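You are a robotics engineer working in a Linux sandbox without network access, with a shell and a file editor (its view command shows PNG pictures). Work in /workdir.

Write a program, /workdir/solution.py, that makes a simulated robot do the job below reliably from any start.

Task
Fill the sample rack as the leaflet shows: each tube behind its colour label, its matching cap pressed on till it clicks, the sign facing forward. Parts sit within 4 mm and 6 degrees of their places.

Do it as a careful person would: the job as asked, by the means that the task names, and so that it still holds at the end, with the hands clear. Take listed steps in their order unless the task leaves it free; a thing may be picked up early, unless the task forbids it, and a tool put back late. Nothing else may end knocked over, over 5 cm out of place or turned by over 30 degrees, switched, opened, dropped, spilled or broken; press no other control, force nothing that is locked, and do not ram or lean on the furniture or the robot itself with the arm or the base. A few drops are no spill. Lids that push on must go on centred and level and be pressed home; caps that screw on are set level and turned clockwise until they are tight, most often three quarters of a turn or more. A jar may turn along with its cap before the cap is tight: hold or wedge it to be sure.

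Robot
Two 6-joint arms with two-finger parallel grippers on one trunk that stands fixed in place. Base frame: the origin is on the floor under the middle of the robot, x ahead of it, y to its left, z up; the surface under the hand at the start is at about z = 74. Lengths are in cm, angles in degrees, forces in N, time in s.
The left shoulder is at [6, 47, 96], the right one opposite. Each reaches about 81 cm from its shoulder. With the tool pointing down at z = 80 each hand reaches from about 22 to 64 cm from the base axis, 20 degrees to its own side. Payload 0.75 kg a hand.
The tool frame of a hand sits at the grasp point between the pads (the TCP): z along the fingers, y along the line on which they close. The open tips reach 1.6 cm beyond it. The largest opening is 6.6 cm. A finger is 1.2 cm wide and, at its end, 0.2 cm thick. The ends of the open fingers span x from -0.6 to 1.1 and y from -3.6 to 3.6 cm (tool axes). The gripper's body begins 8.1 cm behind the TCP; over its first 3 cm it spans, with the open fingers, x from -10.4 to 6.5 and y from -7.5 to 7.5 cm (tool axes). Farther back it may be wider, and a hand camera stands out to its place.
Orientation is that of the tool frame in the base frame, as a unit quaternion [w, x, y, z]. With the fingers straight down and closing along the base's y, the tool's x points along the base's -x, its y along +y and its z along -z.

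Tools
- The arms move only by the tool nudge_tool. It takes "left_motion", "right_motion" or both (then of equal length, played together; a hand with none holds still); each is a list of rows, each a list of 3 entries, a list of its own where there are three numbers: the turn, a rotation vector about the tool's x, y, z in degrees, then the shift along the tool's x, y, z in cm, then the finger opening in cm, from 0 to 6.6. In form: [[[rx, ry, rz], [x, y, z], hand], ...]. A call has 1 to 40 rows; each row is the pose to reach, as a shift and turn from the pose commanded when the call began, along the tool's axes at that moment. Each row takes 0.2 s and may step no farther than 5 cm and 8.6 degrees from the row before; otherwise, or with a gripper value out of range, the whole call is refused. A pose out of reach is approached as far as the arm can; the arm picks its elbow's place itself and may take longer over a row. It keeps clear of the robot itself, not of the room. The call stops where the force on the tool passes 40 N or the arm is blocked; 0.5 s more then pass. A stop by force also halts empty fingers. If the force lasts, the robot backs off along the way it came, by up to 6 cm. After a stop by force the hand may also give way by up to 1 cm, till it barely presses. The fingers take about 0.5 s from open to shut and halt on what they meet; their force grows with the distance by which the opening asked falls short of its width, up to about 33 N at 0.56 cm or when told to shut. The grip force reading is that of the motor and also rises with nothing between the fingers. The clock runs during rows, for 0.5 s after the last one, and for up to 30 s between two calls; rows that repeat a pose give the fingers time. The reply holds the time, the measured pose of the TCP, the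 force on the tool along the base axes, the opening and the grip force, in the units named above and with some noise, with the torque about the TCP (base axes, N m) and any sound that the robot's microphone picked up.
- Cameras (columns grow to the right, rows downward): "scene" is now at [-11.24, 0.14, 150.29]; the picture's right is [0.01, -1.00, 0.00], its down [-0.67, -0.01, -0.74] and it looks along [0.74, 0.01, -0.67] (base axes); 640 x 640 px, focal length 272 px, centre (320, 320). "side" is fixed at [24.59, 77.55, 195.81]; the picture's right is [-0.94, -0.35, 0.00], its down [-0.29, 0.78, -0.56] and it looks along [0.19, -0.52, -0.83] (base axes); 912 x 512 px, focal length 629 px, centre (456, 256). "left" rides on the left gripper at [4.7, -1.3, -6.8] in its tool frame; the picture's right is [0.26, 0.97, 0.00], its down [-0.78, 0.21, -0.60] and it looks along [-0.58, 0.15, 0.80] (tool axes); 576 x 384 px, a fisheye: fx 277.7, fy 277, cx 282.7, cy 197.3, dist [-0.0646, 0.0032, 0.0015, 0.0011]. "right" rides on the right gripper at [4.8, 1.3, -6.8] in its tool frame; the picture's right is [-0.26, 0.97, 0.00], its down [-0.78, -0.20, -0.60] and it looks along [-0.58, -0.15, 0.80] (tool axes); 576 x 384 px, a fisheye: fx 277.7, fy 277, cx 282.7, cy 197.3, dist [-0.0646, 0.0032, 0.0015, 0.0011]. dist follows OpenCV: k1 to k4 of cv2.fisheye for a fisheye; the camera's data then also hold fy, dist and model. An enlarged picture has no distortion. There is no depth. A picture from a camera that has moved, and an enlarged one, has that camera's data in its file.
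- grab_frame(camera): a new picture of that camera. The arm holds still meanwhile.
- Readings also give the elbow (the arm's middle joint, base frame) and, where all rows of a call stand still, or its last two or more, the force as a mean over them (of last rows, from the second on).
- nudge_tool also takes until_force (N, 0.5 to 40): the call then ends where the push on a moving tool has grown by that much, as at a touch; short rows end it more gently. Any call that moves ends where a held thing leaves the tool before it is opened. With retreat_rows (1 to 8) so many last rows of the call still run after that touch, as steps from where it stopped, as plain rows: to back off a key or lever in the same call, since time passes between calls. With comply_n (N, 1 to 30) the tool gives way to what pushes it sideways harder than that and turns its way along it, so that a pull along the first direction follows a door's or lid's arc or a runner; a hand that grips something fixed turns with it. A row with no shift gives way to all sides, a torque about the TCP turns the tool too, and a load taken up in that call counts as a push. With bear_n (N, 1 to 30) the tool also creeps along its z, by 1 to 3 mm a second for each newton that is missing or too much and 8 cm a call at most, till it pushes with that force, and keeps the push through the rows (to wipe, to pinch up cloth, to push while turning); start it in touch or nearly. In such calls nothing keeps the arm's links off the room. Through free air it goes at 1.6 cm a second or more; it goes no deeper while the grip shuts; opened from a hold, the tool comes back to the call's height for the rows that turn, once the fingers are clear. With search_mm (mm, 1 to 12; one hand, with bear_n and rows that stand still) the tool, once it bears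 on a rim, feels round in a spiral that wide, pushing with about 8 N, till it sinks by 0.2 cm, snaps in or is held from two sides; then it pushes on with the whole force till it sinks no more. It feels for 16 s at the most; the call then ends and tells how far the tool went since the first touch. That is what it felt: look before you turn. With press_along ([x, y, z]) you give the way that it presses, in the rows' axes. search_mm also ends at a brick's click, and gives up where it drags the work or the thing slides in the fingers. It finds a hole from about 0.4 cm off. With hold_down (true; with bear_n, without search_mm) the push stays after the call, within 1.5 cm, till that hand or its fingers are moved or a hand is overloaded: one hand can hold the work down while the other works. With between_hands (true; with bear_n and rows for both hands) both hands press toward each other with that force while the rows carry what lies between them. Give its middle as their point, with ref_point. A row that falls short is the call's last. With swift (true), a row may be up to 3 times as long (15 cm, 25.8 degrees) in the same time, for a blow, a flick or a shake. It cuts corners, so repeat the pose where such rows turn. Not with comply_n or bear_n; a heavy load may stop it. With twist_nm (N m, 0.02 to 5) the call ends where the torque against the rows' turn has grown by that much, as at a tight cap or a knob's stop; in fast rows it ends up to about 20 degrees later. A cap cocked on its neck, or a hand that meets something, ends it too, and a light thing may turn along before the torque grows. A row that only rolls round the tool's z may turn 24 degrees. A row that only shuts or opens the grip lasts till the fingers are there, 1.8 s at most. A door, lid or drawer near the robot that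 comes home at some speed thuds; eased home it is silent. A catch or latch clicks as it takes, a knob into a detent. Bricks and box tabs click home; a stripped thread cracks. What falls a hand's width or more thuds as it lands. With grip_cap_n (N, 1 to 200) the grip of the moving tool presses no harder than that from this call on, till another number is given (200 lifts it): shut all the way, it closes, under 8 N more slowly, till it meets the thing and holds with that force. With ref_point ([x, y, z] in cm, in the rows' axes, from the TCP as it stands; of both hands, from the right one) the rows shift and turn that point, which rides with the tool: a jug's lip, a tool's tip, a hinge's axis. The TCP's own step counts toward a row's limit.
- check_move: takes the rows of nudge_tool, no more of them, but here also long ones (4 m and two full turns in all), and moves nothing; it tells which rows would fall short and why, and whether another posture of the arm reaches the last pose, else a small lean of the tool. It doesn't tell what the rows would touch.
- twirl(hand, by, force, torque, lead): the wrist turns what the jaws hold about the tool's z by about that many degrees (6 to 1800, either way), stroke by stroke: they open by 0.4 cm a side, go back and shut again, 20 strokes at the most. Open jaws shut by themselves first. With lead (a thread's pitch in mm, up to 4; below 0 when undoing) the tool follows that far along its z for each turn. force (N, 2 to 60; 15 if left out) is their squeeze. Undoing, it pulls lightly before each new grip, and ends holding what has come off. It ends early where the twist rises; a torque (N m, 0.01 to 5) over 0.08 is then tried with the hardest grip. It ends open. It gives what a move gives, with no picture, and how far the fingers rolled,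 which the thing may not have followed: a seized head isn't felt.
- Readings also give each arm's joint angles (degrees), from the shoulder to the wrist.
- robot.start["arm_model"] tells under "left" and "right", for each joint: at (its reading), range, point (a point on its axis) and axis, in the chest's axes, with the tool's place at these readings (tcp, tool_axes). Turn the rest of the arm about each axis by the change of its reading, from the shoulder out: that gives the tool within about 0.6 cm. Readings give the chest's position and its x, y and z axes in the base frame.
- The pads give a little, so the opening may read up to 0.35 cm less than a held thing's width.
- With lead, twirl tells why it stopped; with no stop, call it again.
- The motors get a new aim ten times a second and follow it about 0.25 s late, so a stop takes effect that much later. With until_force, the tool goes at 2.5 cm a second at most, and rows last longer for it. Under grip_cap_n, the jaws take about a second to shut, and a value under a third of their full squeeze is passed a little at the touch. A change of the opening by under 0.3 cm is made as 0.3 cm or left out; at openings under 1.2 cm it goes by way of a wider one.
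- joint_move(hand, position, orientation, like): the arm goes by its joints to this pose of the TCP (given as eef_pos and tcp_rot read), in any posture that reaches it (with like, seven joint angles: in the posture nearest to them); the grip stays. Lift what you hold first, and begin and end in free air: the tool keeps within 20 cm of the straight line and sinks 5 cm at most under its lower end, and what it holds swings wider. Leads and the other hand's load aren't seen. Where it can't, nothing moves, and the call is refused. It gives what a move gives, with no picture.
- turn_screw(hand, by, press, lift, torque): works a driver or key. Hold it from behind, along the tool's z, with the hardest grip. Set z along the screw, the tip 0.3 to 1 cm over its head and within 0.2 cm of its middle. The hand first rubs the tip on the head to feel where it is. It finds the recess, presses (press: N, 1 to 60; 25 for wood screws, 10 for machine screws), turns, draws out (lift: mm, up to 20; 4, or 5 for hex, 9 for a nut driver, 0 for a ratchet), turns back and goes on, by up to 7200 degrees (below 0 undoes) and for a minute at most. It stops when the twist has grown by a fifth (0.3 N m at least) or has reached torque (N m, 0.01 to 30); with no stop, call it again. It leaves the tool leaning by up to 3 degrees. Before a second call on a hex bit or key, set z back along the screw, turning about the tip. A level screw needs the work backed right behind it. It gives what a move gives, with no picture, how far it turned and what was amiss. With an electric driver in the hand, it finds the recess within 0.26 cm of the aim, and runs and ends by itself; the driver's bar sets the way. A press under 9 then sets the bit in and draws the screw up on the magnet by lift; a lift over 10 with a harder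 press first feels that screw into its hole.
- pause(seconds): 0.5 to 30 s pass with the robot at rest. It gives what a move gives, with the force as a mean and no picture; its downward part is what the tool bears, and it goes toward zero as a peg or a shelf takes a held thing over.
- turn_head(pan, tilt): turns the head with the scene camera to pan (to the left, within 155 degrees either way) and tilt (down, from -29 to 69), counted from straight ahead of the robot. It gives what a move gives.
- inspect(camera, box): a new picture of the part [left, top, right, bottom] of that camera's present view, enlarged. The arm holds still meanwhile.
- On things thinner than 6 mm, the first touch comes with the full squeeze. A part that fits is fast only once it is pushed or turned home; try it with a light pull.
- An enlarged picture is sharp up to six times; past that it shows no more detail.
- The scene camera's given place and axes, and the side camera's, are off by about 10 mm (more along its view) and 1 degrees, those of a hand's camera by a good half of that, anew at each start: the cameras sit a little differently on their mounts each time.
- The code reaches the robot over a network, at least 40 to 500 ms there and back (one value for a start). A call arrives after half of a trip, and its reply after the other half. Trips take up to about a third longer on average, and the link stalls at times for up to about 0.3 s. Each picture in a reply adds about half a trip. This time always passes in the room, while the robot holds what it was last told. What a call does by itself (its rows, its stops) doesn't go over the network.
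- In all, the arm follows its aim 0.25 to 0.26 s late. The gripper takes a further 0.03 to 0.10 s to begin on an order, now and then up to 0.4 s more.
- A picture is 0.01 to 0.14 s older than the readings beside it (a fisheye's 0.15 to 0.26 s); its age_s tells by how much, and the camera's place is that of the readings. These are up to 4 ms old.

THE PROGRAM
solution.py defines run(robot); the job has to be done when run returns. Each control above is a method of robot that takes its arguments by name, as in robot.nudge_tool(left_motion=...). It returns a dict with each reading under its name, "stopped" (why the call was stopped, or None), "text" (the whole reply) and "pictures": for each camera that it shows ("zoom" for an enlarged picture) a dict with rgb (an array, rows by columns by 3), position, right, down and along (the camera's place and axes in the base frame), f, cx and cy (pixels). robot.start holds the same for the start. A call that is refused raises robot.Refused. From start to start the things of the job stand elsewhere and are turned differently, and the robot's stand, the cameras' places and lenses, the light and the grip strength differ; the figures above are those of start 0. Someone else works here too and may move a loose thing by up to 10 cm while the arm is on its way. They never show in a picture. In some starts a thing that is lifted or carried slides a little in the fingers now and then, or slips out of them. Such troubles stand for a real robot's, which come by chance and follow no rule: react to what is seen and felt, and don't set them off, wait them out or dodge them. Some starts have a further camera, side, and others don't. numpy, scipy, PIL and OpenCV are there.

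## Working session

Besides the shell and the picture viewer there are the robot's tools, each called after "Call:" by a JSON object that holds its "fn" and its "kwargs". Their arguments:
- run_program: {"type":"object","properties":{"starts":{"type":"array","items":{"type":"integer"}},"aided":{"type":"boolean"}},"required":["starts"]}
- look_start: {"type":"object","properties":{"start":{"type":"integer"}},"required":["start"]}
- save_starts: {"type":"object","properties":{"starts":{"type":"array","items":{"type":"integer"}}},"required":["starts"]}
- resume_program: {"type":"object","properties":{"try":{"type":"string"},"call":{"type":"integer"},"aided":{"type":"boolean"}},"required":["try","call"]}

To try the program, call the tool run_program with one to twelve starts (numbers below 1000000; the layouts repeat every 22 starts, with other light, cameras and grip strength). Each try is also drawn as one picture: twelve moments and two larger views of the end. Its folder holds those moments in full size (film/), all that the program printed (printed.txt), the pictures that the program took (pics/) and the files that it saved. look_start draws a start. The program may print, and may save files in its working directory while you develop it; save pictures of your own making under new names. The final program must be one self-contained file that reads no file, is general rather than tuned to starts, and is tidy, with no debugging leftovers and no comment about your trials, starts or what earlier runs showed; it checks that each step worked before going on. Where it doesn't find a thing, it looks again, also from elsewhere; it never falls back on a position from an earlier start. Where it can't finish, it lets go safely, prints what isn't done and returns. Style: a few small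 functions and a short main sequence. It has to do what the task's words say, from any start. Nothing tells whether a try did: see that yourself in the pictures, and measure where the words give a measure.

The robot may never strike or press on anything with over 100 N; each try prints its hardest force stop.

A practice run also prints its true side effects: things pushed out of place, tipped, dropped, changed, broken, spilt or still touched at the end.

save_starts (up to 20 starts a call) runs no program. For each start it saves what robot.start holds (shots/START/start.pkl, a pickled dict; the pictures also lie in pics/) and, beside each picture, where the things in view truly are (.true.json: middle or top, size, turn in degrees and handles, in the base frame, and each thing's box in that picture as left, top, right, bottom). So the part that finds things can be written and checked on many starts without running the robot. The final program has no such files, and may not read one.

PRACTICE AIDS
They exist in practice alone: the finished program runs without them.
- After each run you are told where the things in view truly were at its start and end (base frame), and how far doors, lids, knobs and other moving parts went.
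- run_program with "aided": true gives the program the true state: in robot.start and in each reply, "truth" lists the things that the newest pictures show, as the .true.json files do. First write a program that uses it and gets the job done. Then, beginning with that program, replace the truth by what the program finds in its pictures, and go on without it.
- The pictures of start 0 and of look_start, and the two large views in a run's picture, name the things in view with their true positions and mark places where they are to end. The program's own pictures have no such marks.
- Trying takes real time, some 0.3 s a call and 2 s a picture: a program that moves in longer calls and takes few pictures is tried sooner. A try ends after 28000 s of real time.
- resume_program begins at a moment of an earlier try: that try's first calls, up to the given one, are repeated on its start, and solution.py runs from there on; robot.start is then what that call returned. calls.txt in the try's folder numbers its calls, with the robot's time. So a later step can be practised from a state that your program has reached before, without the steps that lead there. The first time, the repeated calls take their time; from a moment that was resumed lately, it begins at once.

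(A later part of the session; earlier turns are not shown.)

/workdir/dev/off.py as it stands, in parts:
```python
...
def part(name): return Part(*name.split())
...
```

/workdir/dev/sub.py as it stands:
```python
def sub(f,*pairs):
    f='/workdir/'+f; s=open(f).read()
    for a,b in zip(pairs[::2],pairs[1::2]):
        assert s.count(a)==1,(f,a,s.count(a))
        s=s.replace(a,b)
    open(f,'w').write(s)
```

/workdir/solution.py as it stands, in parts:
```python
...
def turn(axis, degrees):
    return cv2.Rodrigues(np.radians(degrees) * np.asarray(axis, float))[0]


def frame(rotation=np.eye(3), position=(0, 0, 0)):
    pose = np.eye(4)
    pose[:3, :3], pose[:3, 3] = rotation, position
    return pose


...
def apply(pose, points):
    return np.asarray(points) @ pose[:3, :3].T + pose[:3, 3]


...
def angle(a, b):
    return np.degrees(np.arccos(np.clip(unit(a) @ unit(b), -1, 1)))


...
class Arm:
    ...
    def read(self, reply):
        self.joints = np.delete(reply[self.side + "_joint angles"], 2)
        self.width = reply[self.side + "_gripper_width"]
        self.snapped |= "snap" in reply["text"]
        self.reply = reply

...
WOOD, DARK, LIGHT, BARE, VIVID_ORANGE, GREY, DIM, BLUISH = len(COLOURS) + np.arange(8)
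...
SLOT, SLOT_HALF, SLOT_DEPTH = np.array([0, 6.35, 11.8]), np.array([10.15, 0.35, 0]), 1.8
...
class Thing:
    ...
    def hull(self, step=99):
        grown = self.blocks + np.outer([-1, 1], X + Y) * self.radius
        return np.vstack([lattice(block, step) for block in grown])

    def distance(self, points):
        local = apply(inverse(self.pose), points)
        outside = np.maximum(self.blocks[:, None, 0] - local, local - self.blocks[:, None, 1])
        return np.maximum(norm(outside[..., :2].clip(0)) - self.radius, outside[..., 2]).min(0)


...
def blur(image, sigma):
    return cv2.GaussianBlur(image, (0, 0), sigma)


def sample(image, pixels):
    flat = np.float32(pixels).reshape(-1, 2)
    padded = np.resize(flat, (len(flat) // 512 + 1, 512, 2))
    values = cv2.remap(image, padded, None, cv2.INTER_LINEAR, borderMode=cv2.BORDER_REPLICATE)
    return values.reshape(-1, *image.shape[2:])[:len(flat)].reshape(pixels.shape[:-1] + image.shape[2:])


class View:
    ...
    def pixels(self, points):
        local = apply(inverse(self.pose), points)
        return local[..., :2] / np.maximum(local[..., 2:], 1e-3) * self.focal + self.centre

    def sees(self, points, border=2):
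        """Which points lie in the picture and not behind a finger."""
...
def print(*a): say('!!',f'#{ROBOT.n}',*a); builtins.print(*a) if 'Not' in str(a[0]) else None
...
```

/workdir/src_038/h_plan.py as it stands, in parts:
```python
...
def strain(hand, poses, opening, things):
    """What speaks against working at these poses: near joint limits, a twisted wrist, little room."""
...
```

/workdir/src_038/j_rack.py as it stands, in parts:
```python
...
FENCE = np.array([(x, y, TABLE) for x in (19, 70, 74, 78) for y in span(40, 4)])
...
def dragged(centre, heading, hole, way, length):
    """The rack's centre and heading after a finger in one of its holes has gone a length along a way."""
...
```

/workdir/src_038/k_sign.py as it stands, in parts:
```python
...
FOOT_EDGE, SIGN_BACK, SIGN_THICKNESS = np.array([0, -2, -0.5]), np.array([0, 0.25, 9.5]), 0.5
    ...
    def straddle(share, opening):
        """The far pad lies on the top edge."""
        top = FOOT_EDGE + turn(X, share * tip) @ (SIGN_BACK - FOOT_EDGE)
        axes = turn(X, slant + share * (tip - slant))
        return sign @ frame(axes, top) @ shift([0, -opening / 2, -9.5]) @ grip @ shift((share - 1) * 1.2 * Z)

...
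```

```bash
cd /workdir && cat src/g_bench.py src/h_plan.py src/i_parts.py
```

```text
# ---------------------------------------------------------------- the bench

SPOTS = np.array([(x, y, TABLE) for x in np.arange(20, 78, 0.7) for y in np.arange(-62, 62.1, 0.7)])
LOOKOUTS = [(36, 36), (36, 14), (52, 32), (28, 50), (44, 4)]


def nearness(pose):
    return 0 if pose is None else 0.5 * np.exp(-(norm(SPOTS - pose[:3, 3]) / 2) ** 2)


class Bench:
    """The robot, what it knows of the things on the table, and its ways of looking again."""

    def __init__(self, robot):
        self.robot, self.hands, self.head = robot, [Hand(robot, "left"), Hand(robot, "right")], Head(robot)
        self.rack = Thing("rack", RACK_BLOCKS)
        self.sign = Thing("sign", [[(-10, -0.25, 0), (10, 0.25, 9.5)]])
        self.foot = Thing("sign's foot", [[(-5, -2, -0.5), (5, 2, 1.5)]])
        self.tubes, self.caps = ([Part(colour, kind) for colour in COLOURS] for kind in SHAPES)
        self.stations, self.views, self.keep_free = [], [], np.empty((0, 3))

    def things(self, *without):
        """The things whose place is known and that no hand holds."""
        absent = [*without, *(hand.load for hand in self.hands)]
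        return [thing for thing in [self.rack, self.sign, self.foot, *self.tubes, *self.caps]
                if thing.pose is not None and thing not in absent]

    def loose(self, parts):
        return [part for part in parts if not part.done and all(part is not hand.load for hand in self.hands)]

    def set_rack(self, pose):
        for thing in self.things():
            if thing.done:
                thing.pose = pose @ inverse(self.rack.pose) @ thing.pose
        self.rack.pose = pose

    def rack_edges(self, eye):
        """The rack's outline without what the other things hide of it."""
        edges, local = rack_outline(eye), inverse(self.rack.pose)
        placed = [(thing.pose, thing) for thing in self.things(self.rack)]
        placed += [(hand.pose @ hand.hold, hand.load) for hand in self.hands if hand.load]
        corners = np.reshape([apply(local @ pose, thing.hull()) for pose, thing in placed], (-1, 8, 3))
        return edges[~crosses(np.stack([corners.min(1), corners.max(1)], 1), edges[:, :3], eye)]

    def rack_from(self, view, least=0.4):
        """The rack's pose as a close view shows it, which makes up for the error of that camera's pose."""
        pose, support, _ = fit([view], self.rack_edges, self.rack.pose, [0.5, 0.5, 2, 1, 1, 0.3],
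                               reaches=(16, 10, 6, 4, 3, 2))
        trace('rack', pose, support)
        if support < least:
            raise Mishap("the rack is not where it was")
        return pose

    def raised(self, hand, pose):
        """A pose lifted till the hand and its load clear everything on the table."""
        points = hand.points(hand.opening)
        if hand.load:
            points = np.vstack([points, apply(hand.hold, hand.load.hull())])
        top = max([TABLE + 12] + [apply(thing.pose, thing.hull())[:, 2].max() for thing in self.things()])
        return hand.drawn_in(shift(max(top + 2.5 - apply(pose, points)[:, 2].min(), 0) * Z) @ pose)

    def rise(self, hand):
        above = self.raised(hand, hand.pose)
        if above[2, 3] > hand.pose[2, 3] + 0.5:
            heights = np.linspace(0, above[2, 3] - hand.pose[2, 3], 7)[1:]
            hand.follow([hand.solve(hand.drawn_in(shift(height * Z) @ hand.pose)) for height in heights])
        if hand.adrift:
            hand.anchor()

    def go_above(self, hand, pose):
        self.rise(hand)
        hand.travel(self.raised(hand, pose))

    def park(self, *hands):
        for hand in hands or self.hands:
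            home = frame(leaning(0, 0), [28, 47 * hand.sign, 106])
            if norm(hand.pose[:3, 3] - home[:3, 3]) > 3:
                self.go_above(hand, home)

    def overviews(self):
        """Views of the table from the head, then from more and more places of the hands."""
        self.park()
        for y in (0, 32, -32):
            yield self.head.look(np.array([47, y, 77]), 34)
        for (x, y), hand in itertools.product(LOOKOUTS, self.hands):
            place = np.array([x, hand.sign * y, 102])
            self.go_above(hand, frame(leaning(bearing(place - hand.shoulder), 20), place))
            view = hand.look(FINGERS)
            self.park()
            yield view

    def find_rack(self, view):
        known = self.rack.pose is not None
        outline = self.rack_edges if known else rack_outline
        pose, support = fit([view], outline, self.rack.pose, ON_TABLE)[:2] if known else (None, 0)
        trace('track', support)
        if support < 0.7:
            found = search_table(view, outline, np.array([48, 0, TABLE]), (22, 24), range(0, 360, 8), 2)
            pose, support = found if found[1] > support + 0.1 else (pose, support)
            trace('search', found[1])
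        if support > 0.5 and view.sees(pose[:3, 3]):
            self.set_rack(pose)
            return True
        return False

    def find_sign(self, view):
        pose, support = (None, 0) if self.sign.pose is None else fit([view], sign_outline, self.sign.pose, ON_TABLE)[:2]
        if support < 0.5:
            centre = np.array([60, 0, TABLE + 0.5])
            pose, support = search_table(view, sign_outline, centre, (24, 58), range(-170, -9, 8))
        if support > 0.5:
            self.sign.pose = self.foot.pose = pose
        return support > 0.5

    def find_parts(self, views):
        """Places every loose part where these views show it; its last place counts for, doubted ones against."""
        for parts in filter(None, (self.loose(self.tubes), self.loose(self.caps))):
            pixels = [probes(view, parts[0], SPOTS + parts[0].height / 2 * Z, Z) for view in views]
            for part in parts:
                others = [self.rack, self.foot] + [self.sign, self.tubes[part.layer]] * (part.kind == "cap")
                alike = [apply(thing.pose, thing.hull()) for thing in self.things() if thing in others]
                score = sum(evidence(view, part, spots, alike) for view, spots in zip(views, pixels))
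                score += nearness(part.pose) - sum(map(nearness, part.doubts))
                part.pose = shift(SPOTS[score.argmax()]) if score.max() > 0.4 else None

    def in_place(self, part, view):
        """Whether a view shows a part at its seat in the rack, which then counts as done."""
        def outline(eye):
            edges = part.outline(eye, {ORANGE: VIVID_ORANGE})
            return edges[~crosses(RACK_BLOCKS - part.seat, edges[:, :3], eye)]

        seat = self.rack.pose @ shift(part.seat)
        pose, support, _ = fit([view], outline, seat, [0, 0, 0, 0.3, 0.3, 0.3], reaches=(5, 3, 2, 2), grain=2)
        trace('seated', part, pose, support, seat)
        part.done = support > 0.55 and norm((pose - seat)[:3, 3]) < 0.7
        part.pose = seat if part.done else None
        return part.done

    def survey(self):
        """Looks till the rack, the sign and all loose parts are found."""
        self.views, rack, sign = [], False, self.sign.done or any(hand.load is self.sign for hand in self.hands)
        for view in self.overviews():
            self.views.append(view)
            rack = rack or self.find_rack(view)
            sign = sign or len(self.views) > 1 and self.find_sign(view)
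            for part in self.loose(self.tubes + self.caps):
                if rack and part.pose is None and part.seat is not None:
                    self.in_place(part, view)
            if rack and sign and len(self.views) > 2:
                self.find_parts(self.views[1:])
                if all(part.pose is not None for part in self.tubes + self.caps):
                    return
        missing = [part.name for part in self.tubes + self.caps if part.pose is None]
        raise Mishap("could not find the " + ("rack" if not rack else "sign" if not sign else ", ".join(missing)))

    def calibrate(self, count):
        """Sets the arms' joint offsets and the head camera's pose from views of the rack where it stands."""
        if not any(self.find_rack(view) for view in self.overviews()):
            raise Mishap("could not find the rack")
        rack, station = self.rack.pose, len(self.stations)
        self.stations.append(rack)
        for hand in self.hands:
            for pose in hand.viewpoints(rack[:3, 3] + 5 * Z, count):
                self.go_above(hand, pose)
                hand.sight(rack, station)
            self.park()
        self.stations = calibrate(self.hands, self.stations)
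        self.head.adjust(self.head.look(rack[:3, 3] + 5 * Z, 24), rack, self.stations[-1])
        self.set_rack(self.stations[-1])
        trace('sightings', *[len(hand.sightings) for hand in self.hands])
        if min(len(hand.sightings) for hand in self.hands) < 6:
            raise Mishap("the hands have seen too little of the rack")

    def read_labels(self):
        """Gives each tube and cap its seat behind the label of its colour."""
        swatches = apply(self.rack.pose, LABELS[:, None] + lattice([(-0.8, 0, 0.3), (0.8, 0, 0.7)], 0.4))
        shares = np.zeros((len(COLOURS), len(HOLES)))
        for view in self.overviews():
            shown = [(sample(layer, view.pixels(swatches)) * view.sees(swatches)).mean(1) for layer in view.layers]
            shares = np.maximum(shares, shown[:len(COLOURS)])
            colours, holes = linear_sum_assignment(-shares)
            if shares[colours, holes].min() > 0.4:
                for part in self.tubes + self.caps:
                    part.seat = HOLES[holes[part.layer]] + SEAT_HEIGHTS[part.kind] * Z
                return
        raise Mishap("could not read the rack's labels")


# ---------------------------------------------------------------- choosing how to take things

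GRIPS = {"tube": (7.5, (0.2, 0, 0.3)), "cap": (1.0, (0.3, 0, 1.1))}
OPEN, RELEASE, TIGHT = 5.4, 4.4, 100
TILTS = {22: 0, 30: 0.3, 14: 0.4, 38: 0.8, 46: 1.5, 4: 1.5}


def strain(hand, poses, opening, things):
    """What speaks against working at these poses: near joint limits, a twisted wrist, little room."""
    margin = min(hand.margin(pose) for pose in poses)
    if margin < 1.5:
        return np.inf
    points = np.vstack([apply(pose, hand.points(opening)) for pose in poses])
    room = min([thing.distance(points).min() for thing in things] + [9])
    if room < 0.2 or points[:, 2].min() < TABLE + 0.1:
        return np.inf
    twisted, tight = norm(hand.solve(poses[0])[[3, 5]] / [60, 90]), margin < 4 or room < 0.8
    return twisted ** 2 + (max(28 - margin, 0) / 12) ** 2 + max(2.4 - room, 0) ** 2 + TIGHT * tight


def best_turn(hand, place, hold, opening, things):
    """The least strain with which a part that is held so can stand at a place, and the tool's pose for it."""
    poses = [place @ frame(turn(Z, spin)) @ inverse(hold) for spin in range(0, 360, 10)]
    strains = [strain(hand, [pose, shift(6 * Z) @ pose], opening, things) for pose in poses]
    return min(strains), poses[np.argmin(strains)]


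def hold_for(part, tilt):
    """A part's pose in the tool frame when the fingers take it at this tilt to its axis."""
    height, point = GRIPS[part.kind]
    return shift(point) @ inverse(frame(leaning(0, tilt), height * Z))


def choose_grasp(bench, part, places, things):
    """The hand, the tool's pose and the hold with which to take a part to that hand's place, or None."""
    best, choice = TIGHT, None
    for (tilt, cost), (hand, place) in itertools.product(TILTS.items(), zip(bench.hands, places)):
        if cost < best:
            hold = hold_for(part, tilt)
            taking, grasp = best_turn(hand, part.pose, hold, OPEN, things)
            if cost + taking < best:
                total = cost + taking + best_turn(hand, place, hold, RELEASE, things)[0]
                if total < best:
                    best, choice = total, (hand, grasp, hold)
    return choice


def free_place(bench, hand, part):
    """A bare place on the hand's side of the table, far from everything else."""
    spots = SPOTS[(abs(SPOTS[:, 0] - 42) < 13) & (abs(hand.sign * SPOTS[:, 1] - 37) < 15)]
    spots = spots[norm((spots - hand.shoulder)[:, :2]) > 29]
    room = np.min([thing.distance(spots + Z) for thing in bench.things(part)], 0)
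    for point in bench.keep_free:
        room = np.minimum(room, norm((spots - point)[:, :2]) - 1)
    bare = np.max([sample(blur(view.layers[BARE], 8), view.pixels(spots)) * view.sees(spots) for view in bench.views], 0)
    return shift(spots[np.argmax(np.minimum(room, 12) + 10 * bare - 0.05 * norm(spots - [38, 30 * hand.sign, TABLE]))])


# ---------------------------------------------------------------- tubes and caps

# The lean, and steps of: its share, the way sideways, the height over the rim, the push beyond that.
HOOKS = {"tube": (12, [(1, 0.45, 0.9, 0), (1, 0.45, 0, 0.4), (1, -0.5, 0, 0.5), (0, -0.5, -0.2, 0.5), (0, 0, -0.8, 0.5)]),
         "cap": (20, [(1, -0.55, 1.1, 0), (1, -0.55, 0.1, 0.1), (1, 1.2, 0, 0.2), (0, 1, -0.2, 0.5), (0, 0, -0.8, 0.5)])}


def doubt(thing, why):
    """Notes that a thing may not be in its place after all; gives the mishap to raise."""
    thing.doubts.append(thing.pose)
    return Mishap(f"the {thing.name} {why}")


def check_unmoved(bench, view):
    """Raises a mishap if a close view shows that a part or the rack has been moved."""
    for part in bench.loose(bench.tubes + bench.caps):
        middles = apply(part.pose, lattice([(-1.5, -1.5, part.height / 2), (1.5, 1.5, part.height / 2)], 0.5))
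        shown = evidence(view, part, probes(view, part, middles, Z), []).max()
        trace('shown', part, shown)
        if not part.doubts and shown < -0.5:
            raise doubt(part, "has been moved")
    if len(view.trace(bench.rack_edges, bench.rack.pose, 18)[0]) > 40:
        bench.rack_from(view, 0.35)


def locate(bench, view, part, within):
    """Sets a part's place on the table from a close view; it should lie within some way of its last place."""
    def outline(eye):
        return part.outline(eye, {BLACK: GREY} if part.kind == "tube" else {})

    check_unmoved(bench, view)
    guess = align(view, outline, part.pose, np.eye(4), [0, 0, 0, span(2.5, 0.25), span(2.5, 0.25), 0], 3)[1]
    pose, support, _ = fit([view], outline, guess, [0, 0, 0, 1, 1, 0], reaches=(6, 4, 3, 2, 2), grain=2)
    trace('locate', part, pose, support)
    if support < 0.35 or not part.doubts and norm((pose - part.pose)[:3, 3]) > within:
        raise doubt(part, "is not where it was")
    part.pose = pose


def measure_hold(hand):
    """Measures anew how a part sits in the fingers, where it may have slid; gives the view."""
    check_grip(hand, hand.load)
    part, view = hand.load, hand.look()
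    pinch, first = shift(GRIPS[part.kind][0] * Z), hand.pose @ hand.first_hold
    turns = span(8, 1) if part.kind == "tube" else 0
    unmoved = align(view, part.outline, first, pinch, [0, span(1, 1), 0, 0, 0, span(0.1, 0.1)], 3)[0]
    score, guess = align(view, part.outline, first, pinch, [0, turns, 0, 0, 0, span(1.3, 0.1) - 0.9], 3)
    pose, support, _ = fit([view], part.outline, guess, [0, 2.5, 0, 0.15, 0, 0.3], pinch, (5, 4, 3, 2, 2, 2), 2)
    moved = support > 0.4 and (part.kind == "cap" or score > unmoved + 4.5)
    hand.hold = inverse(hand.pose) @ pose if moved else hand.first_hold
    trace('hold', hand, pose, support, score - unmoved)
    return view


def check_grip(hand, part):
    if abs(hand.width - 2 * part.radius + 0.15) > 0.3:
        raise Mishap(f"the {part.name} is not in the fingers")


def pick(bench, hand, part, grasp, hold):
    aside = shift(-part.pose[:3, 3]) @ grasp
    hand.opening = OPEN
    bench.go_above(hand, grasp)
    locate(bench, hand.look(), part, 2.2)
    hand.move(shift(part.pose[:3, 3] + 3.5 * Z) @ aside, 1.5)
    locate(bench, hand.look(), part, 0.6)
    hand.move(shift(part.pose[:3, 3]) @ aside, 0.5)
    hand.settle(shift(part.pose[:3, 3]) @ aside)
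    hand.grip(0)
    check_grip(hand, part)
    hand.load, hand.hold, hand.first_hold, part.doubts = part, hold, hold, []
    measure_hold(hand)
    bench.rise(hand)


def release(bench, hand):
    hand.relax()
    hand.load.pose = shift((hand.pose @ hand.hold)[:3, 3])
    hand.grip(RELEASE)
    hand.load = None
    bench.rise(hand)


def carry(bench, hand, place, things):
    """Brings the held part high above a place; gives its pose at that place."""
    cost, pose = best_turn(hand, place, hand.hold, RELEASE, things)
    if cost == np.inf:
        raise Mishap(f"there is no room to set the {hand.load.name} down")
    bench.go_above(hand, pose)
    return pose @ hand.hold


def set_down(bench, hand):
    part = hand.load
    place = carry(bench, hand, free_place(bench, hand, part), bench.things())
    measure_hold(hand)
    pose = place @ inverse(hand.hold)
    hand.move(shift(3 * Z) @ pose)
    hand.move(shift(0.6 * Z) @ pose, 1)
    hand.settle(shift(0.6 * Z) @ pose, hand.hold[:3, 3], within=0.25)
    hand.move(shift(-0.4 * hand.softness() * Z) @ pose, 0.25, free=False)
    release(bench, hand)
    part.pose[2, 3] = TABLE


def take(bench, part, places=None, depth=0):
    """Picks a part up so that it can be set at one of two places, one for each hand; first makes room for that."""
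    things = bench.things(part, bench.tubes[part.layer] if bench.tubes[part.layer].done else None)
    choice = choose_grasp(bench, part, places or [free_place(bench, hand, part) for hand in bench.hands], things)
    if choice:
        bench.park(*[hand for hand in bench.hands if hand is not choice[0]])
        pick(bench, choice[0], part, *choice[1:])
        return choice[0]
    others = bench.loose([other for other in bench.tubes + bench.caps if other is not part])
    if depth > 3 or not (places or others):
        raise doubt(part, "is out of reach")
    blocker = part if places else min(others, key=lambda other: other.distance(apply(part.pose, part.hull(2))).min() - other.height)
    set_down(bench, take(bench, blocker, None, depth + 1))
    return take(bench, part, places, depth + 1)


def thread_in(hand, keys, point):
    """Leads a point of the held thing, slowly and in touch, through some poses."""
    tool = shift(-point) @ inverse(hand.hold)
    hand.move(shift(1.5 * Z) @ keys[0] @ tool)
    hand.move(keys[0] @ tool, 1)
    hand.settle(keys[0] @ tool, apply(hand.hold, point))
    trace('hover', hand, keys[-1])
    path = []
    for start, end in zip(keys, keys[1:]):
        change = untwist(inverse(start) @ end)
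        count = int(max(norm(change[:3]) / 2, norm(change[3:]) / 0.25)) + 1
        path += [hand.solve(between(start, end, (i + 1) / count) @ tool) for i in range(count)]
    hand.follow(path, free=False)
    trace('in', hand, keys[-1])


def sunk(hand, rim):
    return rim[2, 3] - (hand.pose @ hand.hold)[2, 3]


def tilt_in(hand, rim, things, firm):
    """Hooks the held tube's edge into, or the cap's over, a rim and rights it; tells whether it has entered."""
    def keys(lean):
        return [rim @ frame(turn(X, share * lean), [0, np.sign(lean) * y, z - firm * push]) for share, y, z, push in steps]

    def cost(lean):
        poses = [key @ inverse(hand.hold) for key in keys(lean)[:3]]
        return min(strain(hand, poses, hand.width, things), 2 * TIGHT) - abs(lean) - 0.01 * hand.margin(poses[0])

    most, steps = HOOKS[hand.load.kind]
    thread_in(hand, keys(min(most * np.array([1, -1, 0.8, -0.8, 0.6, -0.6]), key=cost)), 0 * Z)
    return hand.snapped or sunk(hand, rim) > 0.45


def slide_home(hand, rim):
    """Lowers the held tube to the bottom of its hole."""
    depth = SEAT_DEPTHS["tube"]
    hand.move(shift(-(depth + 0.4 * hand.softness()) * Z) @ rim @ inverse(hand.hold), 0.25, free=False)
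    trace('press', hand, rim)
    return sunk(hand, rim) > depth - 0.8


def press_home(hand, rim):
    """Presses the held cap straight down, harder and harder, till it snaps."""
    x, y, _ = (hand.pose @ hand.hold)[:3, 3]
    for _ in range(12):
        if hand.snapped or hand.reply["stopped"] or hand.reply[hand.side + "_ft_force"][2] > 30:
            break
        hand.push(frame(rim[:3, :3], [x, y, (hand.pose @ hand.hold)[2, 3] - 0.45]) @ inverse(hand.hold))
        trace('press', hand, shift(-1.1 * Z) @ rim)
    return hand.snapped


def check_seated(bench, part):
    if not any(bench.in_place(part, view) for view in itertools.islice(bench.overviews(), 3)):
        raise Mishap(f"the {part.name} is not to be seen in its place")


def place_part(bench, part):
    """Sets a tube into its hole or presses a cap onto its tube."""
    place, depth = shift(apply(bench.rack.pose, part.seat)), SEAT_DEPTHS[part.kind]
    hand = take(bench, part, [place] * 2)
    things, hand.snapped = bench.things(bench.tubes[part.layer]), False
    finish = slide_home if part.kind == "tube" else press_home
    for aside, firm in ((-0.05, 1), (0.3, 1.2), (-0.35, 1.2), (0.1, 1.4)):
        pose = carry(bench, hand, place, things)
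        bench.rack_from(measure_hold(hand))
        hand.move(shift(7 * Z) @ pose @ inverse(hand.hold))
        rim = frame(pose[:3, :3], apply(bench.rack_from(measure_hold(hand)), part.seat)) @ shift([aside, 0, depth])
        if norm((hand.hold - hand.first_hold)[:3, 3]) > 1.6:
            raise Mishap(f"the {part.name} has slid in the fingers")
        if tilt_in(hand, rim, things, firm * hand.softness()) and finish(hand, rim):
            release(bench, hand)
            return check_seated(bench, part)
    raise Mishap(f"the {part.name} does not go home")
```

```bash
cd /workdir && cat src/j_rack.py src/k_sign.py src/z_main.py
```

```text
# ---------------------------------------------------------------- bringing the rack within reach of both arms

RACK_GOAL = frame(turn(Z, -90), [35.5, -1.5, TABLE])
FRICTION_CENTRE, GYRATION = 1.5j, 15.0
PIN = np.array([0.4, 0, -0.05])
FENCE = np.array([(x, y, TABLE) for x in (19, 70, 74, 78) for y in span(40, 4)])


def flat(points):
    """Points of the table's plane as complex numbers."""
    return points[..., 0] + 1j * points[..., 1]


def dragged(centre, heading, hole, way, length):
    """The rack's centre and heading after a finger in one of its holes has gone a length along a way."""
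    lever = heading * (hole - FRICTION_CENTRE)
    before = np.angle(lever / way)
    after = 2 * np.arctan(np.tan(before / 2) * np.exp(-abs(lever) * length / (GYRATION ** 2 + abs(lever) ** 2)))
    turned = heading * np.exp(1j * (after - before))
    return centre + heading * hole + way * length - turned * hole, turned


def gaps(centre, heading, points):
    local = (flat(points) - centre[..., None]) / heading[..., None]
    return np.maximum(abs(local.real) - 15, abs(local.imag) - 7.3)


def astray(centre, heading):
    return abs(centre - flat(RACK_GOAL[:3, 3])) + 20 * abs(np.angle(heading / flat(RACK_GOAL[:3, 0])))


def rack_at(centre, heading):
    return frame(turn(Z, np.angle(heading, deg=True)), [centre.real, centre.imag, TABLE])


def pins_for(bench, hole):
    """The tool's poses, in the rack's frame, with shut fingers in a hole and the rest of the hand clear."""
    pins, points = [], bench.hands[0].points(0)
    filled = [bench.rack] + [part for part in bench.tubes + bench.caps if part.done]
    for tilt, spin in itertools.product((0, 8, 16, 24), range(0, 360, 15)):
        pin = frame(leaning(spin, tilt), hole) @ shift(-PIN)
        bulk = apply(bench.rack.pose @ pin, points[points[:, 2] < -1.6])
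        pins += [pin] * int(min(thing.distance(bulk).min() for thing in filled) > 0.6)
    return np.array(pins).reshape(-1, 4, 4)


def plan_strokes(bench, pins):
    """A beam search for few strokes that take the rack to its goal: each is a hand, a hole and the rack's poses."""
    compass, lengths = np.exp(1j * np.radians(range(0, 360, 15))), np.r_[0:4, 4:21:2]
    leans = np.array([(flat(-HAND * choice[:, :3, 2])[:, None] / compass).real.max(0, initial=-99) for choice in pins])
    holes, shoulders = flat(HOLES)[:, None, None], flat(np.array([hand.shoulder for hand in bench.hands]))
    fence = np.vstack([FENCE, apply(bench.sign.pose, bench.sign.hull(2.5))[::2], apply(bench.foot.pose, bench.foot.hull())])
    parts = np.array([part.pose[:3, 3] for part in bench.tubes + bench.caps if not part.done]).reshape(-1, 3)
    centres, headings = flat(bench.rack.pose[None, :3, 3]), flat(bench.rack.pose[None, :3, 0])
    least = np.minimum(gaps(centres, headings, fence)[0] - 0.7, 3)
    plans, costs, moved = [[]], np.zeros(1), gaps(flat(RACK_GOAL[None, :3, 3]), flat(RACK_GOAL[None, :3, 0]), parts) < 6
    for count in range(1, 8):
        centre, heading = dragged(centres[:, None, None, None], headings[:, None, None, None], holes, compass[:, None], lengths)
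        toward = (shoulders[:, None, None, None, None] - centre) / heading - holes
        reach = abs(toward) - leans[np.arange(8)[:, None, None], np.int32(np.round(np.angle(toward, deg=True) / 15))]
        allowed = np.logical_and.accumulate((reach < 58) & (gaps(centre, heading, fence) > least).all(-1), -1)
        swept = np.logical_or.accumulate(gaps(centre, heading, parts) < 5, 3) | moved[:, None, None, None]
        cost = costs[:, None, None, None] + 0.05 * lengths + 0.5 * np.maximum.accumulate(reach - 54, -1).clip(0)
        rank = np.where(allowed & (lengths > 0), cost + 1.5 * swept.sum(-1) + astray(centre, heading), np.inf)
        order = np.unravel_index(np.argsort(rank, None)[:min(np.isfinite(rank).sum(), 4000)], rank.shape)
        cells = np.round(centre[order[1:]] / 3) + 100 * np.round(np.angle(heading[order[1:]]) * 6)
        best = tuple(index[np.sort(np.unique(cells, return_index=True)[1])[:24]] for index in order)
        plans = [plans[b] + [(h, k, list(map(rack_at, centre[b, k, w, :n + 1], heading[b, k, w, :n + 1])))]
                 for h, b, k, w, n in zip(*best)]
        centres, headings, costs, moved = centre[best[1:]], heading[best[1:]], cost[best], swept[best[1:]]
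        if not plans or astray(centres, headings).min() < 1.5:
            break
    return plans and plans[np.argmax(astray(centres, headings) < 1.5)]


def choose_stroke(bench):
    """The hand, the tool's pose in the rack's frame and the rack's poses for the next stroke, or None."""
    pins = [pins_for(bench, hole) for hole in HOLES]
    while strokes := plan_strokes(bench, pins):
        index, hole, poses = strokes[0]
        hand, covered = bench.hands[index], lattice([(-15, -7.3, 0), (15, 7.3, 0)], 5)
        bench.keep_free = np.vstack([apply(pose, covered) for *_, way in strokes for pose in way[::2]])
        for end in range(len(poses), 1, -1):
            costs = [strain(hand, [poses[0] @ pin, poses[end - 1] @ pin], 0, [bench.sign]) + (angle(pin[:3, 2], -Z) / 20) ** 2
                     for pin in pins[hole]]
            if min(costs) < TIGHT:
                return hand, pins[hole][np.argmin(costs)], poses[:end]
        pins[hole] = pins[hole][:0]
    return None


def drag(bench, hand, pin, poses):
    """Sets the shut fingers into a hole and draws the rack through some poses."""
    bench.park(*[other for other in bench.hands if other is not hand])
    hand.opening = 0
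    bench.go_above(hand, poses[0] @ pin)
    bench.rack_from(hand.look())
    hand.move(shift(5 * Z) @ poses[0] @ pin)
    rack = bench.rack_from(hand.look())
    path = [shift(apply(rack @ pin, PIN) - apply(poses[0] @ pin, PIN)) @ pose @ pin for pose in poses]
    hand.move(path[0] @ shift(-2.4 * Z), 1)
    hand.settle(path[0] @ shift(-2.4 * Z), within=0.2)
    hand.move(path[0], 0.5, free=False)
    lack = hand.pose[2, 3] - path[0][2, 3]
    trace('pin', hand, path[0])
    if lack > 0.8:
        raise Mishap("the fingers missed the rack's hole")
    for index in [*range(1, len(path)), -1]:
        pose = path[index]
        bench.set_rack(poses[index])
        if hand.push(shift(np.clip(hand.pose[2, 3] - pose[2, 3], 0, 0.7) * Z) @ pose)["stopped"]:
            break
        trace('pin', hand, pose)
    hand.relax()
    bench.rise(hand)


def stroke(bench, hand, pin, poses):
    """Sets aside a part that is in the rack's way, or else draws the rack one stroke toward its goal."""
    sweep = np.vstack([apply(pose, bench.rack.hull(2)) for pose in poses])
    bulk = np.vstack([apply(pose @ pin, hand.points(0)) for pose in poses])
    for part in bench.loose(bench.tubes + bench.caps):
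        room = part.distance(sweep).min()
        if room < min(3.5, bench.rack.distance(apply(part.pose, part.hull())).min() - 0.5) or part.distance(bulk).min() < 2:
            return set_down(bench, take(bench, part))
    drag(bench, hand, pin, poses)


def bring_rack(bench, within):
    """Looks over the table, and draws the rack toward its goal till it is near enough or can go no nearer."""
    for _ in range(40):
        bench.survey()
        trace('survey', bench)
        choice = astray(flat(bench.rack.pose[:3, 3]), flat(bench.rack.pose[:3, 0])) > within and choose_stroke(bench)
        if not choice:
            return
        stroke(bench, *choice)


# ---------------------------------------------------------------- the sign

FOOT_EDGE, SIGN_BACK, SIGN_THICKNESS = np.array([0, -2, -0.5]), np.array([0, 0.25, 9.5]), 0.5
SIGN_SEAT = SLOT - SLOT_DEPTH * Z


def sign_grip(hand, x, lean):
    """The tool's pose in the sign's frame, with the fingers over its top edge and leaning along it."""
    return frame(leaning(90 - 90 * hand.sign, lean), [hand.sign * x, 0, 9.5]) @ shift([-0.2, 0, 1.3])


def tipping_poses(sign, grip, tip, slant):
    """The tool's way round the sign's top edge, tipping it forward with its foot into the grip, and out of the foot."""
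    def straddle(share, opening):
        """The far pad lies on the top edge."""
        top = FOOT_EDGE + turn(X, share * tip) @ (SIGN_BACK - FOOT_EDGE)
        axes = turn(X, slant + share * (tip - slant))
        return sign @ frame(axes, top) @ shift([0, -opening / 2, -9.5]) @ grip @ shift((share - 1) * 1.2 * Z)

    cosine, sine = np.cos(np.radians(slant)), np.sin(np.radians(slant))
    gap = (6.6 * cosine - 1.7 * sine - SIGN_THICKNESS) / (1 + cosine)
    poses = [straddle(*step) for step in ((0, 6.6 - 2 * gap), (1 / 3, 4.8), (2 / 3, 3.2), (1, 1.8), (1, SIGN_THICKNESS))]
    return [poses[0] @ shift(-5 * Z), *poses, shift(sign[:3, :3] @ turn(X, tip) @ (2.5 * Z)) @ poses[-1]]


def plan_tipping(bench):
    """The hand, its grip, and the small tip and slant that bring the sign's top edge well within reach."""
    def cost(option):
        hand, x, lean, tip, slant = option
        margin = min(map(hand.margin, tipping_poses(bench.sign.pose, sign_grip(hand, x, lean), tip, slant)))
        return 2 * abs(x) + 0.05 * abs(lean - 20) + 0.4 * tip + 0.1 * slant + 0.3 * max(12 - margin, 0) ** 2

    best = min(itertools.product(bench.hands, (0, -3, 3), range(-30, 31, 10), range(0, 46, 5), range(20, 57, 6)), key=cost)
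    if cost(best) > 75:
        raise Mishap("the sign is out of reach")
    trace('tipping', best[0].side, *best[1:])
    return best[0], sign_grip(*best[:3]), *best[3:]


def take_sign(bench):
    sign, (hand, grip, tip, slant) = bench.sign, plan_tipping(bench)
    above = hand.drawn_in(tipping_poses(sign.pose, grip, tip, slant)[0])
    hand.opening = 6.6
    bench.go_above(hand, above)
    hand.move(above)
    view = hand.look(FINGERS)
    guess = align(view, sign_outline, sign.pose, np.eye(4), [0, 0, span(4, 2), span(1.5, 0.3), span(1.5, 0.3), 0], 3)[1]
    pose, support, _ = fit([view], sign_outline, guess, [0.3, 0.5, 3, 1, 1, 0.3])
    trace('sign', pose, support)
    if support < 0.45:
        raise Mishap("the sign is not where it was")
    for pose, opening in zip(tipping_poses(pose, grip, tip, slant), (6.6, 6.6, 4.8, 3.2, 1.8, 0, 0)):
        hand.opening = opening
        hand.move(hand.drawn_in(pose), 0.7, free=opening > 5)
        trace('tip', hand, pose)
    if hand.width < 0.2:
        raise Mishap("the fingers missed the sign")
    hand.load, hand.hold = sign, inverse(grip)
    bench.rise(hand)


def sign_in_view(view, guess):
    """The sign's pose as the head sees it, given the plane in which it stands."""
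    pinch = shift(8 * Z)
    guess = align(view, sign_outline, guess, pinch, [0, span(36, 2), 0, span(3, 0.3), 0, span(2.4, 0.3)], 3)[1]
    pose, support, _ = fit([view], sign_outline, guess, [0, 5, 0, 1, 0, 1], pinch)
    trace('sign', pose, support)
    if support < 0.3:
        raise Mishap("the sign is not to be seen")
    return pose


def bring_sign(bench, hand, place):
    """Carries the sign above a place and measures how it sits in the fingers; gives the head's view."""
    pose = hand.drawn_in(shift(5.5 * Z) @ place @ inverse(hand.hold))
    bench.go_above(hand, pose)
    hand.move(pose)
    if not 0.2 < hand.width < 0.8:
        raise Mishap("the sign is not in the fingers")
    view = bench.head.look(place[:3, 3] + 3 * Z, 22)
    hand.hold = inverse(hand.pose) @ sign_in_view(view, hand.pose @ hand.hold)
    return view


def stand_sign(bench, hand):
    """Stands the sign on the table, loose between the fingers."""
    place = frame(turn(Z, -90), [42, 34 * hand.sign, TABLE])
    bring_sign(bench, hand, place)
    hand.move(shift(0.8 * Z) @ place @ inverse(hand.hold), 1)
    hand.move(shift(-0.2 * Z) @ place @ inverse(hand.hold), 0.25, free=False)
    trace('stood', hand, place)
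    hand.relax()
    pose = frame(place[:3, :3], [*(hand.pose @ hand.hold)[:2, 3], TABLE])
    hand.grip(1.5)
    return pose


def regrip_sign(bench, hand, grip):
    pose = stand_sign(bench, hand)
    hand.move(pose @ grip, 1)
    hand.settle(pose @ grip, within=0.25)
    hand.grip(0)
    hand.hold = inverse(grip)
    trace('regrip', hand, pose)


def slot_in(hand, seat):
    """Hooks a lower corner of the sign into the slot, slides it to the slot's end, and lowers the rest after it."""
    steps = [(14, 5, 9.2, 0.25, 0.9), (14, 5, 9.2, 0.25, -0.5), (14, 5, 9.2, -0.7, -0.6), (0, 4, 9.2, -0.35, -0.8),
             (0, 4, 10.4, -0.25, -0.9), (0, 4, 10.3, -0.25, -1.6), (0, 0, 10, -0.25, -SLOT_DEPTH - 0.1)]
    end = -hand.sign
    keys = [seat @ frame(turn(X, slant) @ turn(Y, end * dip), [end * x, y, z + SLOT_DEPTH]) for slant, dip, x, y, z in steps]
    thread_in(hand, keys, np.array([10 * end, -0.25, 0]))


def sign_seated(bench):
    """Whether the head sees the sign level and all the way down, its pale face hiding the slot but not the wall."""
    view = bench.head.look(apply(bench.rack.pose, SLOT), 22)
    seat = bench.rack_from(view) @ shift(SIGN_SEAT)
    miss = untwist(inverse(seat) @ sign_in_view(view, seat))
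    lines = apply(seat, lattice([(-9, -1.3, SLOT_DEPTH), (9, 0, SLOT_DEPTH)], 1.5))
    wall, slot = np.median(sample(view.rgb[..., 2], view.pixels(lines)).reshape(2, -1), 1)
    trace('miss', miss, round(slot / wall, 2))
    return abs(miss[1]) < 1.2 and norm(miss[3:]) < 0.45 and slot > 1.7 * wall


def release_sign(bench, hand):
    """Opens the fingers little by little; takes the sign again unless it stays seated."""
    hand.relax()
    for opening in (0.9, 1.3, 3.6):
        hand.grip(opening)
    if sign_seated(bench):
        hand.load, bench.sign.pose, bench.sign.done = None, bench.rack.pose @ shift(SIGN_SEAT), True
    else:
        hand.grip(0)
    return bench.sign.done


def place_sign(bench):
    bench.survey()
    if not any(hand.load for hand in bench.hands):
        take_sign(bench)
    hand = next(hand for hand in bench.hands if hand.load)
    grip = sign_grip(hand, -2, 25)
    for aside in (0, -0.45, 0.45):
        regrip_sign(bench, hand, grip)
        view = bring_sign(bench, hand, bench.rack.pose @ shift(SLOT))
        trace('signhold', hand)
        if angle((hand.hold @ grip)[:3, 2], Z) > 8 or norm((hand.hold @ grip)[:3, 3]) > 1.5:
            raise Mishap("the sign has slid in the fingers")
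        slot_in(hand, bench.rack_from(view) @ shift(SIGN_SEAT + aside * Y))
        if sign_seated(bench) and release_sign(bench, hand):
            return bench.rise(hand)
    raise Mishap("the sign does not go into its slot")


# ---------------------------------------------------------------- the job

def recover(bench):
    """Sets down a tube or cap that is still held, and lifts the hands clear."""
    for hand in bench.hands:
        hand.relax()
        if hand.load is bench.sign:
            hand.grip(0)
        if hand.width < (2 if isinstance(hand.load, Part) else 0.2):
            hand.load = None
        if isinstance(hand.load, Part):
            bench.rise(hand)
            set_down(bench, hand)
        elif hand.load is None and hand.width > 0.2:
            hand.grip(max(hand.opening, RELEASE))
        bench.rise(hand)


def insist(bench, step, *arguments):
    """Does a step, and begins it anew after a mishap; tells whether it came off."""
    for attempt in range(8):
        try:
            if attempt:
                recover(bench)
            trace('step', bench, step, arguments)
            step(bench, *arguments)
            return True
        except (Mishap, ValueError, bench.robot.Refused) as trouble:
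            trace('trouble', trouble)
            print(trouble)
    return False


def wake_up(bench):
    for hand in bench.hands:
        hand.anchor()
    bench.park()
    for hand in bench.hands:
        hand.find_mount()
    bench.calibrate(8)


def set_up_rack(bench):
    bring_rack(bench, 3)
    bench.calibrate(6)
    bench.read_labels()


def add_part(bench, part):
    bring_rack(bench, 5)
    if not part.done:
        place_part(bench, part)


def check_all(bench):
    """Looks over the filled rack; what is not seen in its place no longer counts as done."""
    for cap in bench.caps:
        cap.pose, cap.done = None, False
    bench.survey()
    if not sign_seated(bench):
        raise Mishap("the sign does not stand in its slot")


def fill_rack(bench):
    """The leaflet's order: the back row's tubes, their caps, the front row's tubes, their caps, the sign."""
    parts = sorted(bench.tubes + bench.caps, key=lambda part: (-part.seat[1], part.seat[2], part.seat[0]))
    return (all(part.done or insist(bench, add_part, part) for part in parts)
            and (bench.sign.done or insist(bench, place_sign)) and insist(bench, check_all))


def let_go(bench):
    recover(bench)
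    for hand in bench.hands:
        if hand.load:
            stand_sign(bench, hand)
            hand.load = None
    bench.park()


def run(robot):
    bench = Bench(robot)
    things = [*bench.tubes, *bench.caps, bench.sign]
    if insist(bench, wake_up) and insist(bench, set_up_rack):
        for _ in range(3):
            if not fill_rack(bench):
                break
            if all(thing.done for thing in things):
                return print("The rack is filled.")
    insist(bench, let_go)
    print("Not done:", ", ".join(thing.name for thing in things if not thing.done) or "the last check")
```

```bash
cd /workdir && awk 'length>120{print FILENAME":"FNR": "$0}' src/*.py; cat dev/sub.py; cat dev/dbg.py | head -80
```

```text
src/h_plan.py:57:     bare = np.max([sample(blur(view.layers[BARE], 8), view.pixels(spots)) * view.sees(spots) for view in bench.views], 0)
src/i_parts.py:6: HOOKS = {"tube": (12, [(1, 0.45, 0.9, 0), (1, 0.45, 0, 0.4), (1, -0.5, 0, 0.5), (0, -0.5, -0.2, 0.5), (0, 0, -0.8, 0.5)]),
src/i_parts.py:7:          "cap": (20, [(1, -0.55, 1.1, 0), (1, -0.55, 0.1, 0.1), (1, 1.2, 0, 0.2), (0, 1, -0.2, 0.5), (0, 0, -0.8, 0.5)])}
src/i_parts.py:119:     blocker = part if places else min(others, key=lambda other: other.distance(apply(part.pose, part.hull(2))).min() - other.height)
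src/i_parts.py:147:         return [rim @ frame(turn(X, share * lean), [0, np.sign(lean) * y, z - firm * push]) for share, y, z, push in steps]
src/j_rack.py:54:     fence = np.vstack([FENCE, apply(bench.sign.pose, bench.sign.hull(2.5))[::2], apply(bench.foot.pose, bench.foot.hull())])
src/j_rack.py:60:         centre, heading = dragged(centres[:, None, None, None], headings[:, None, None, None], holes, compass[:, None], lengths)
src/j_rack.py:86:             costs = [strain(hand, [poses[0] @ pin, poses[end - 1] @ pin], 0, [bench.sign]) + (angle(pin[:3, 2], -Z) / 20) ** 2
src/j_rack.py:126:         if room < min(3.5, bench.rack.distance(apply(part.pose, part.hull())).min() - 0.5) or part.distance(bulk).min() < 2:
src/k_sign.py:24:     poses = [straddle(*step) for step in ((0, 6.6 - 2 * gap), (1 / 3, 4.8), (2 / 3, 3.2), (1, 1.8), (1, SIGN_THICKNESS))]
src/k_sign.py:35:     best = min(itertools.product(bench.hands, (0, -3, 3), range(-30, 31, 10), range(0, 46, 5), range(20, 57, 6)), key=cost)
src/k_sign.py:114:     keys = [seat @ frame(turn(X, slant) @ turn(Y, end * dip), [end * x, y, z + SLOT_DEPTH]) for slant, dip, x, y, z in steps]
def sub(f,*pairs):
    f='/workdir/'+f; s=open(f).read()
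    for a,b in zip(pairs[::2],pairs[1::2]):
        assert s.count(a)==1,(f,a,s.count(a))
        s=s.replace(a,b)
    open(f,'w').write(s)


# ---- development only
import pickle, builtins, warnings, time, traceback
warnings.simplefilter('ignore')
np.set_printoptions(precision=2,suppress=True,linewidth=220)
_F=open('out.txt','w'); LOG=[]; KEEP=False
def say(*a): builtins.print(*a,file=_F); _F.flush()
class Spy:
    def __init__(s,robot):
        s._r=robot; s.start=robot.start; s.Refused=robot.Refused; s.n=0; s.truth={}; s._keep('start',{},robot.start)
    def _keep(s,name,kw,r):
        d={k:v for k,v in r.items() if k not in('pictures',)}
        d['call']=name; d['n']=s.n; d['kw']={k:v for k,v in kw.items() if 'motion' not in k}
        d['pictures']={c:{**p,'rgb':cv2.imencode('.png',p['rgb'][...,::-1])[1]} if KEEP else {k:v for k,v in p.items() if k!='rgb'} for c,p in r.get('pictures',{}).items()}
        s.truth.update({t['name']:t for t in r.get('truth',[])})
        LOG.append(d); s.last=r
    def __getattr__(s,name):
        def f(**kw):
            if s.n>2200: raise SystemError('too many calls')
            r=getattr(s._r,name)(**kw); s.n+=1; s._keep(name,kw,r); return r
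        return f
def save(): pickle.dump(LOG,open('log.pkl','wb'))
def extra(r):
    known=('time_s','left_','right_','chest','head','left joints','right joints','stops so')
    return ' | '.join(l for l in r['text'].split('\n') if not l.startswith(known))
def show(a,tag,goal=None):
    r=a.reply; e=''
    if goal is not None:
        d=untwist(a.pose@inverse(goal)); e=f'err {a.pose[:3,3]-goal[:3,3]} {d[:3]}'
    say(f"#{a.robot.n} {r['time_s']:.1f} {tag} {a.side[0]}",a.pose[:3,3],e,'u',a.aim-a.joints,'f',np.array(r[a.side+'_ft_force']),'w',a.width,r['stopped'] or '',extra(r))
KNOWN={34.0:0}
CAL={19:([1.23,0.59,-0.2,-4.16,0.26,-0.73],[-0.88,-0.02,-0.54,2.69,0.08,-0.53]),11:([1.54,-0.16,0.36,-3.45,-2.8,-0.15],[-0.58,-0.15,0.04,1.61,-0.08,-0.7]),7:([-0.95,-0.15,-0.44,2.46,0.38,0.16],[-1.18,-0.19,0.46,2.95,-0.29,1.13])}
def setup(robot):
    robot=Spy(robot); A=Arm(robot,'left'),Arm(robot,'right')
    x=robot.truth['sample rack']['centre'][0]; n={53.7:19,56.2:11,54.4:7}[x]
    for a,c in zip(A,CAL[n]):
        a.offset=np.array(c); a.anchor(); a.travel(frame(leaning(0,0),[30,45*a.sign,105]))
    robot.grab_frame(camera='scene')
    return robot,A
def tr(robot,name):
    t=robot.truth[name]; return t['centre'],t.get('tilt'),t['foot_top_z'],t['yaw']
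def rack_pose(robot):
    t=robot.truth['sample rack']; return frame(turn(Z,t['yaw']),[*t['centre'][:2],74])
def zoom(robot,a,box=(90,0,490,240)): return robot.inspect(camera=a.side,box=list(box))
def about(p,R): return shift(p)@frame(R)@shift(-np.array(p))
def scene_zoom(robot,H,h):
    v=robot.start['pictures']['scene']; d=np.array(H)-v['position']; w=[v['cx']+v['f']*d@v['right']/(d@v['along']),v['cy']+v['f']*d@v['down']/(d@v['along'])]
    return robot.inspect(camera='scene',box=[int(w[0]-h),int(w[1]-h),int(w[0]+h),int(w[1]+h)])
_view_init=View.__init__
def _logged_init(self,picture,pose,white=None,hand=None,opening=0):
    _view_init(self,picture,pose,white,hand,opening); self.n=LOG[-1]['n']; LOG[-1]['view']=(pose,self.white,hand,opening)
View.__init__=_logged_init
```

```bash
cd /workdir && python - <<'EOF'
exec(open('dev/sub.py').read())
sub('src/h_plan.py',
'''    bare = np.max([sample(blur(view.layers[BARE], 8), view.pixels(spots)) * view.sees(spots) for view in bench.views], 0)
''',
'''    bare = np.max([sample(blur(view.layers[BARE], 8), view.pixels(spots)) * view.sees(spots)
                   for view in bench.views], 0)
''')
sub('src/i_parts.py',
'''HOOKS = {"tube": (12, [(1, 0.45, 0.9, 0), (1, 0.45, 0, 0.4), (1, -0.5, 0, 0.5), (0, -0.5, -0.2, 0.5), (0, 0, -0.8, 0.5)]),
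         "cap": (20, [(1, -0.55, 1.1, 0), (1, -0.55, 0.1, 0.1), (1, 1.2, 0, 0.2), (0, 1, -0.2, 0.5), (0, 0, -0.8, 0.5)])}
''',
'''HOOKS = {
    "tube": (12, [(1, 0.45, 0.9, 0), (1, 0.45, 0, 0.4), (1, -0.5, 0, 0.5), (0, -0.5, -0.2, 0.5), (0, 0, -0.8, 0.5)]),
    "cap": (20, [(1, -0.55, 1.1, 0), (1, -0.55, 0.1, 0.1), (1, 1.2, 0, 0.2), (0, 1, -0.2, 0.5), (0, 0, -0.8, 0.5)])}
''',
'''    blocker = part if places else min(others, key=lambda other: other.distance(apply(part.pose, part.hull(2))).min() - other.height)
''',
'''    bulk = apply(part.pose, part.hull(2))
    blocker = part if places else min(others, key=lambda other: other.distance(bulk).min() - other.height)
''',
'''        return [rim @ frame(turn(X, share * lean), [0, np.sign(lean) * y, z - firm * push]) for share, y, z, push in steps]
''',
'''        return [rim @ frame(turn(X, share * lean), [0, np.sign(lean) * y, z - firm * push])
                for share, y, z, push in steps]
''')
sub('src/j_rack.py',
'''    fence = np.vstack([FENCE, apply(bench.sign.pose, bench.sign.hull(2.5))[::2], apply(bench.foot.pose, bench.foot.hull())])
''',
'''    fence = np.vstack([FENCE, apply(bench.sign.pose, bench.sign.hull(2.5))[::2],
                       apply(bench.foot.pose, bench.foot.hull())])
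''',
'''        centre, heading = dragged(centres[:, None, None, None], headings[:, None, None, None], holes, compass[:, None], lengths)
''',
'''        centre, heading = dragged(centres[:, None, None, None], headings[:, None, None, None],
                                  holes, compass[:, None], lengths)
''',
'''            costs = [strain(hand, [poses[0] @ pin, poses[end - 1] @ pin], 0, [bench.sign]) + (angle(pin[:3, 2], -Z) / 20) ** 2
                     for pin in pins[hole]]
''',
'''            costs = [strain(hand, [poses[0] @ pin, poses[end - 1] @ pin], 0, [bench.sign])
                     + (angle(pin[:3, 2], -Z) / 20) ** 2 for pin in pins[hole]]
''',
'''        room = part.distance(sweep).min()
        if room < min(3.5, bench.rack.distance(apply(part.pose, part.hull())).min() - 0.5) or part.distance(bulk).min() < 2:
''',
'''        needed = min(3.5, bench.rack.distance(apply(part.pose, part.hull())).min() - 0.5)
        if part.distance(sweep).min() < needed or part.distance(bulk).min() < 2:
''')
sub('src/k_sign.py',
'''    poses = [straddle(*step) for step in ((0, 6.6 - 2 * gap), (1 / 3, 4.8), (2 / 3, 3.2), (1, 1.8), (1, SIGN_THICKNESS))]
''',
'''    poses = list(map(straddle, (0, 1 / 3, 2 / 3, 1, 1), (6.6 - 2 * gap, 4.8, 3.2, 1.8, SIGN_THICKNESS)))
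''',
'''    best = min(itertools.product(bench.hands, (0, -3, 3), range(-30, 31, 10), range(0, 46, 5), range(20, 57, 6)), key=cost)
''',
'''    options = itertools.product(bench.hands, (0, -3, 3), range(-30, 31, 10), range(0, 46, 5), range(20, 57, 6))
    best = min(options, key=cost)
''',
'''    keys = [seat @ frame(turn(X, slant) @ turn(Y, end * dip), [end * x, y, z + SLOT_DEPTH]) for slant, dip, x, y, z in steps]
''',
'''    keys = [seat @ frame(turn(X, slant) @ turn(Y, end * dip), [end * x, y, z + SLOT_DEPTH])
            for slant, dip, x, y, z in steps]
''',
'''def sign_seated(bench):
''','''def sign_seated(bench, skew=1.2):
''',
'''abs(miss[1]) < 1.2 and''','''abs(miss[1]) < skew and''',
'''if sign_seated(bench) and release_sign''','''if sign_seated(bench, 1.6) and release_sign''')
EOF
./final.sh; python - <<'EOF'
import ast,re,collections
s=open('/workdir/solution.py').read()
t=ast.parse(s)
names=collections.Counter(re.findall(r'[A-Za-z_]\w*',s))
defs=set()
for n in ast.walk(t):
    if isinstance(n,(ast.FunctionDef,ast.ClassDef)): defs.add(n.name)
    if isinstance(n,ast.Name) and isinstance(n.ctx,ast.Store): defs.add(n.id)
    if isinstance(n,ast.Attribute) and isinstance(n.ctx,ast.Store): defs.add(n.attr)
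    if isinstance(n,ast.arg): defs.add(n.arg)
print([d for d in defs if names[d]<2])
# locals stored but never loaded
for f in ast.walk(t):
    if isinstance(f,ast.FunctionDef):
        st={n.id for n in ast.walk(f) if isinstance(n,ast.Name) and isinstance(n.ctx,ast.Store)}|{a.arg for a in f.args.args}
        ld={n.id for n in ast.walk(f) if isinstance(n,ast.Name) and isinstance(n.ctx,ast.Load)}
        u=st-ld-{'_','self'}
        if u: print(f.name,u)
print([l for l in s.split('\n') if 'trace' in l])
EOF
```

```text
1503 lines, 0 over 120
['run', 'swing', 'CLOSE']
sign_outline {'eye'}
plan_strokes {'count'}
['    def trace(self, outline, pose, border):', '        edges, pixels, normals = self.trace(outline, pose, grain * (reach + 2))', '    edges, _, normals = view.trace(outline, guess, -20)', '    if len(view.trace(bench.rack_edges, bench.rack.pose, 18)[0]) > 40:']
```

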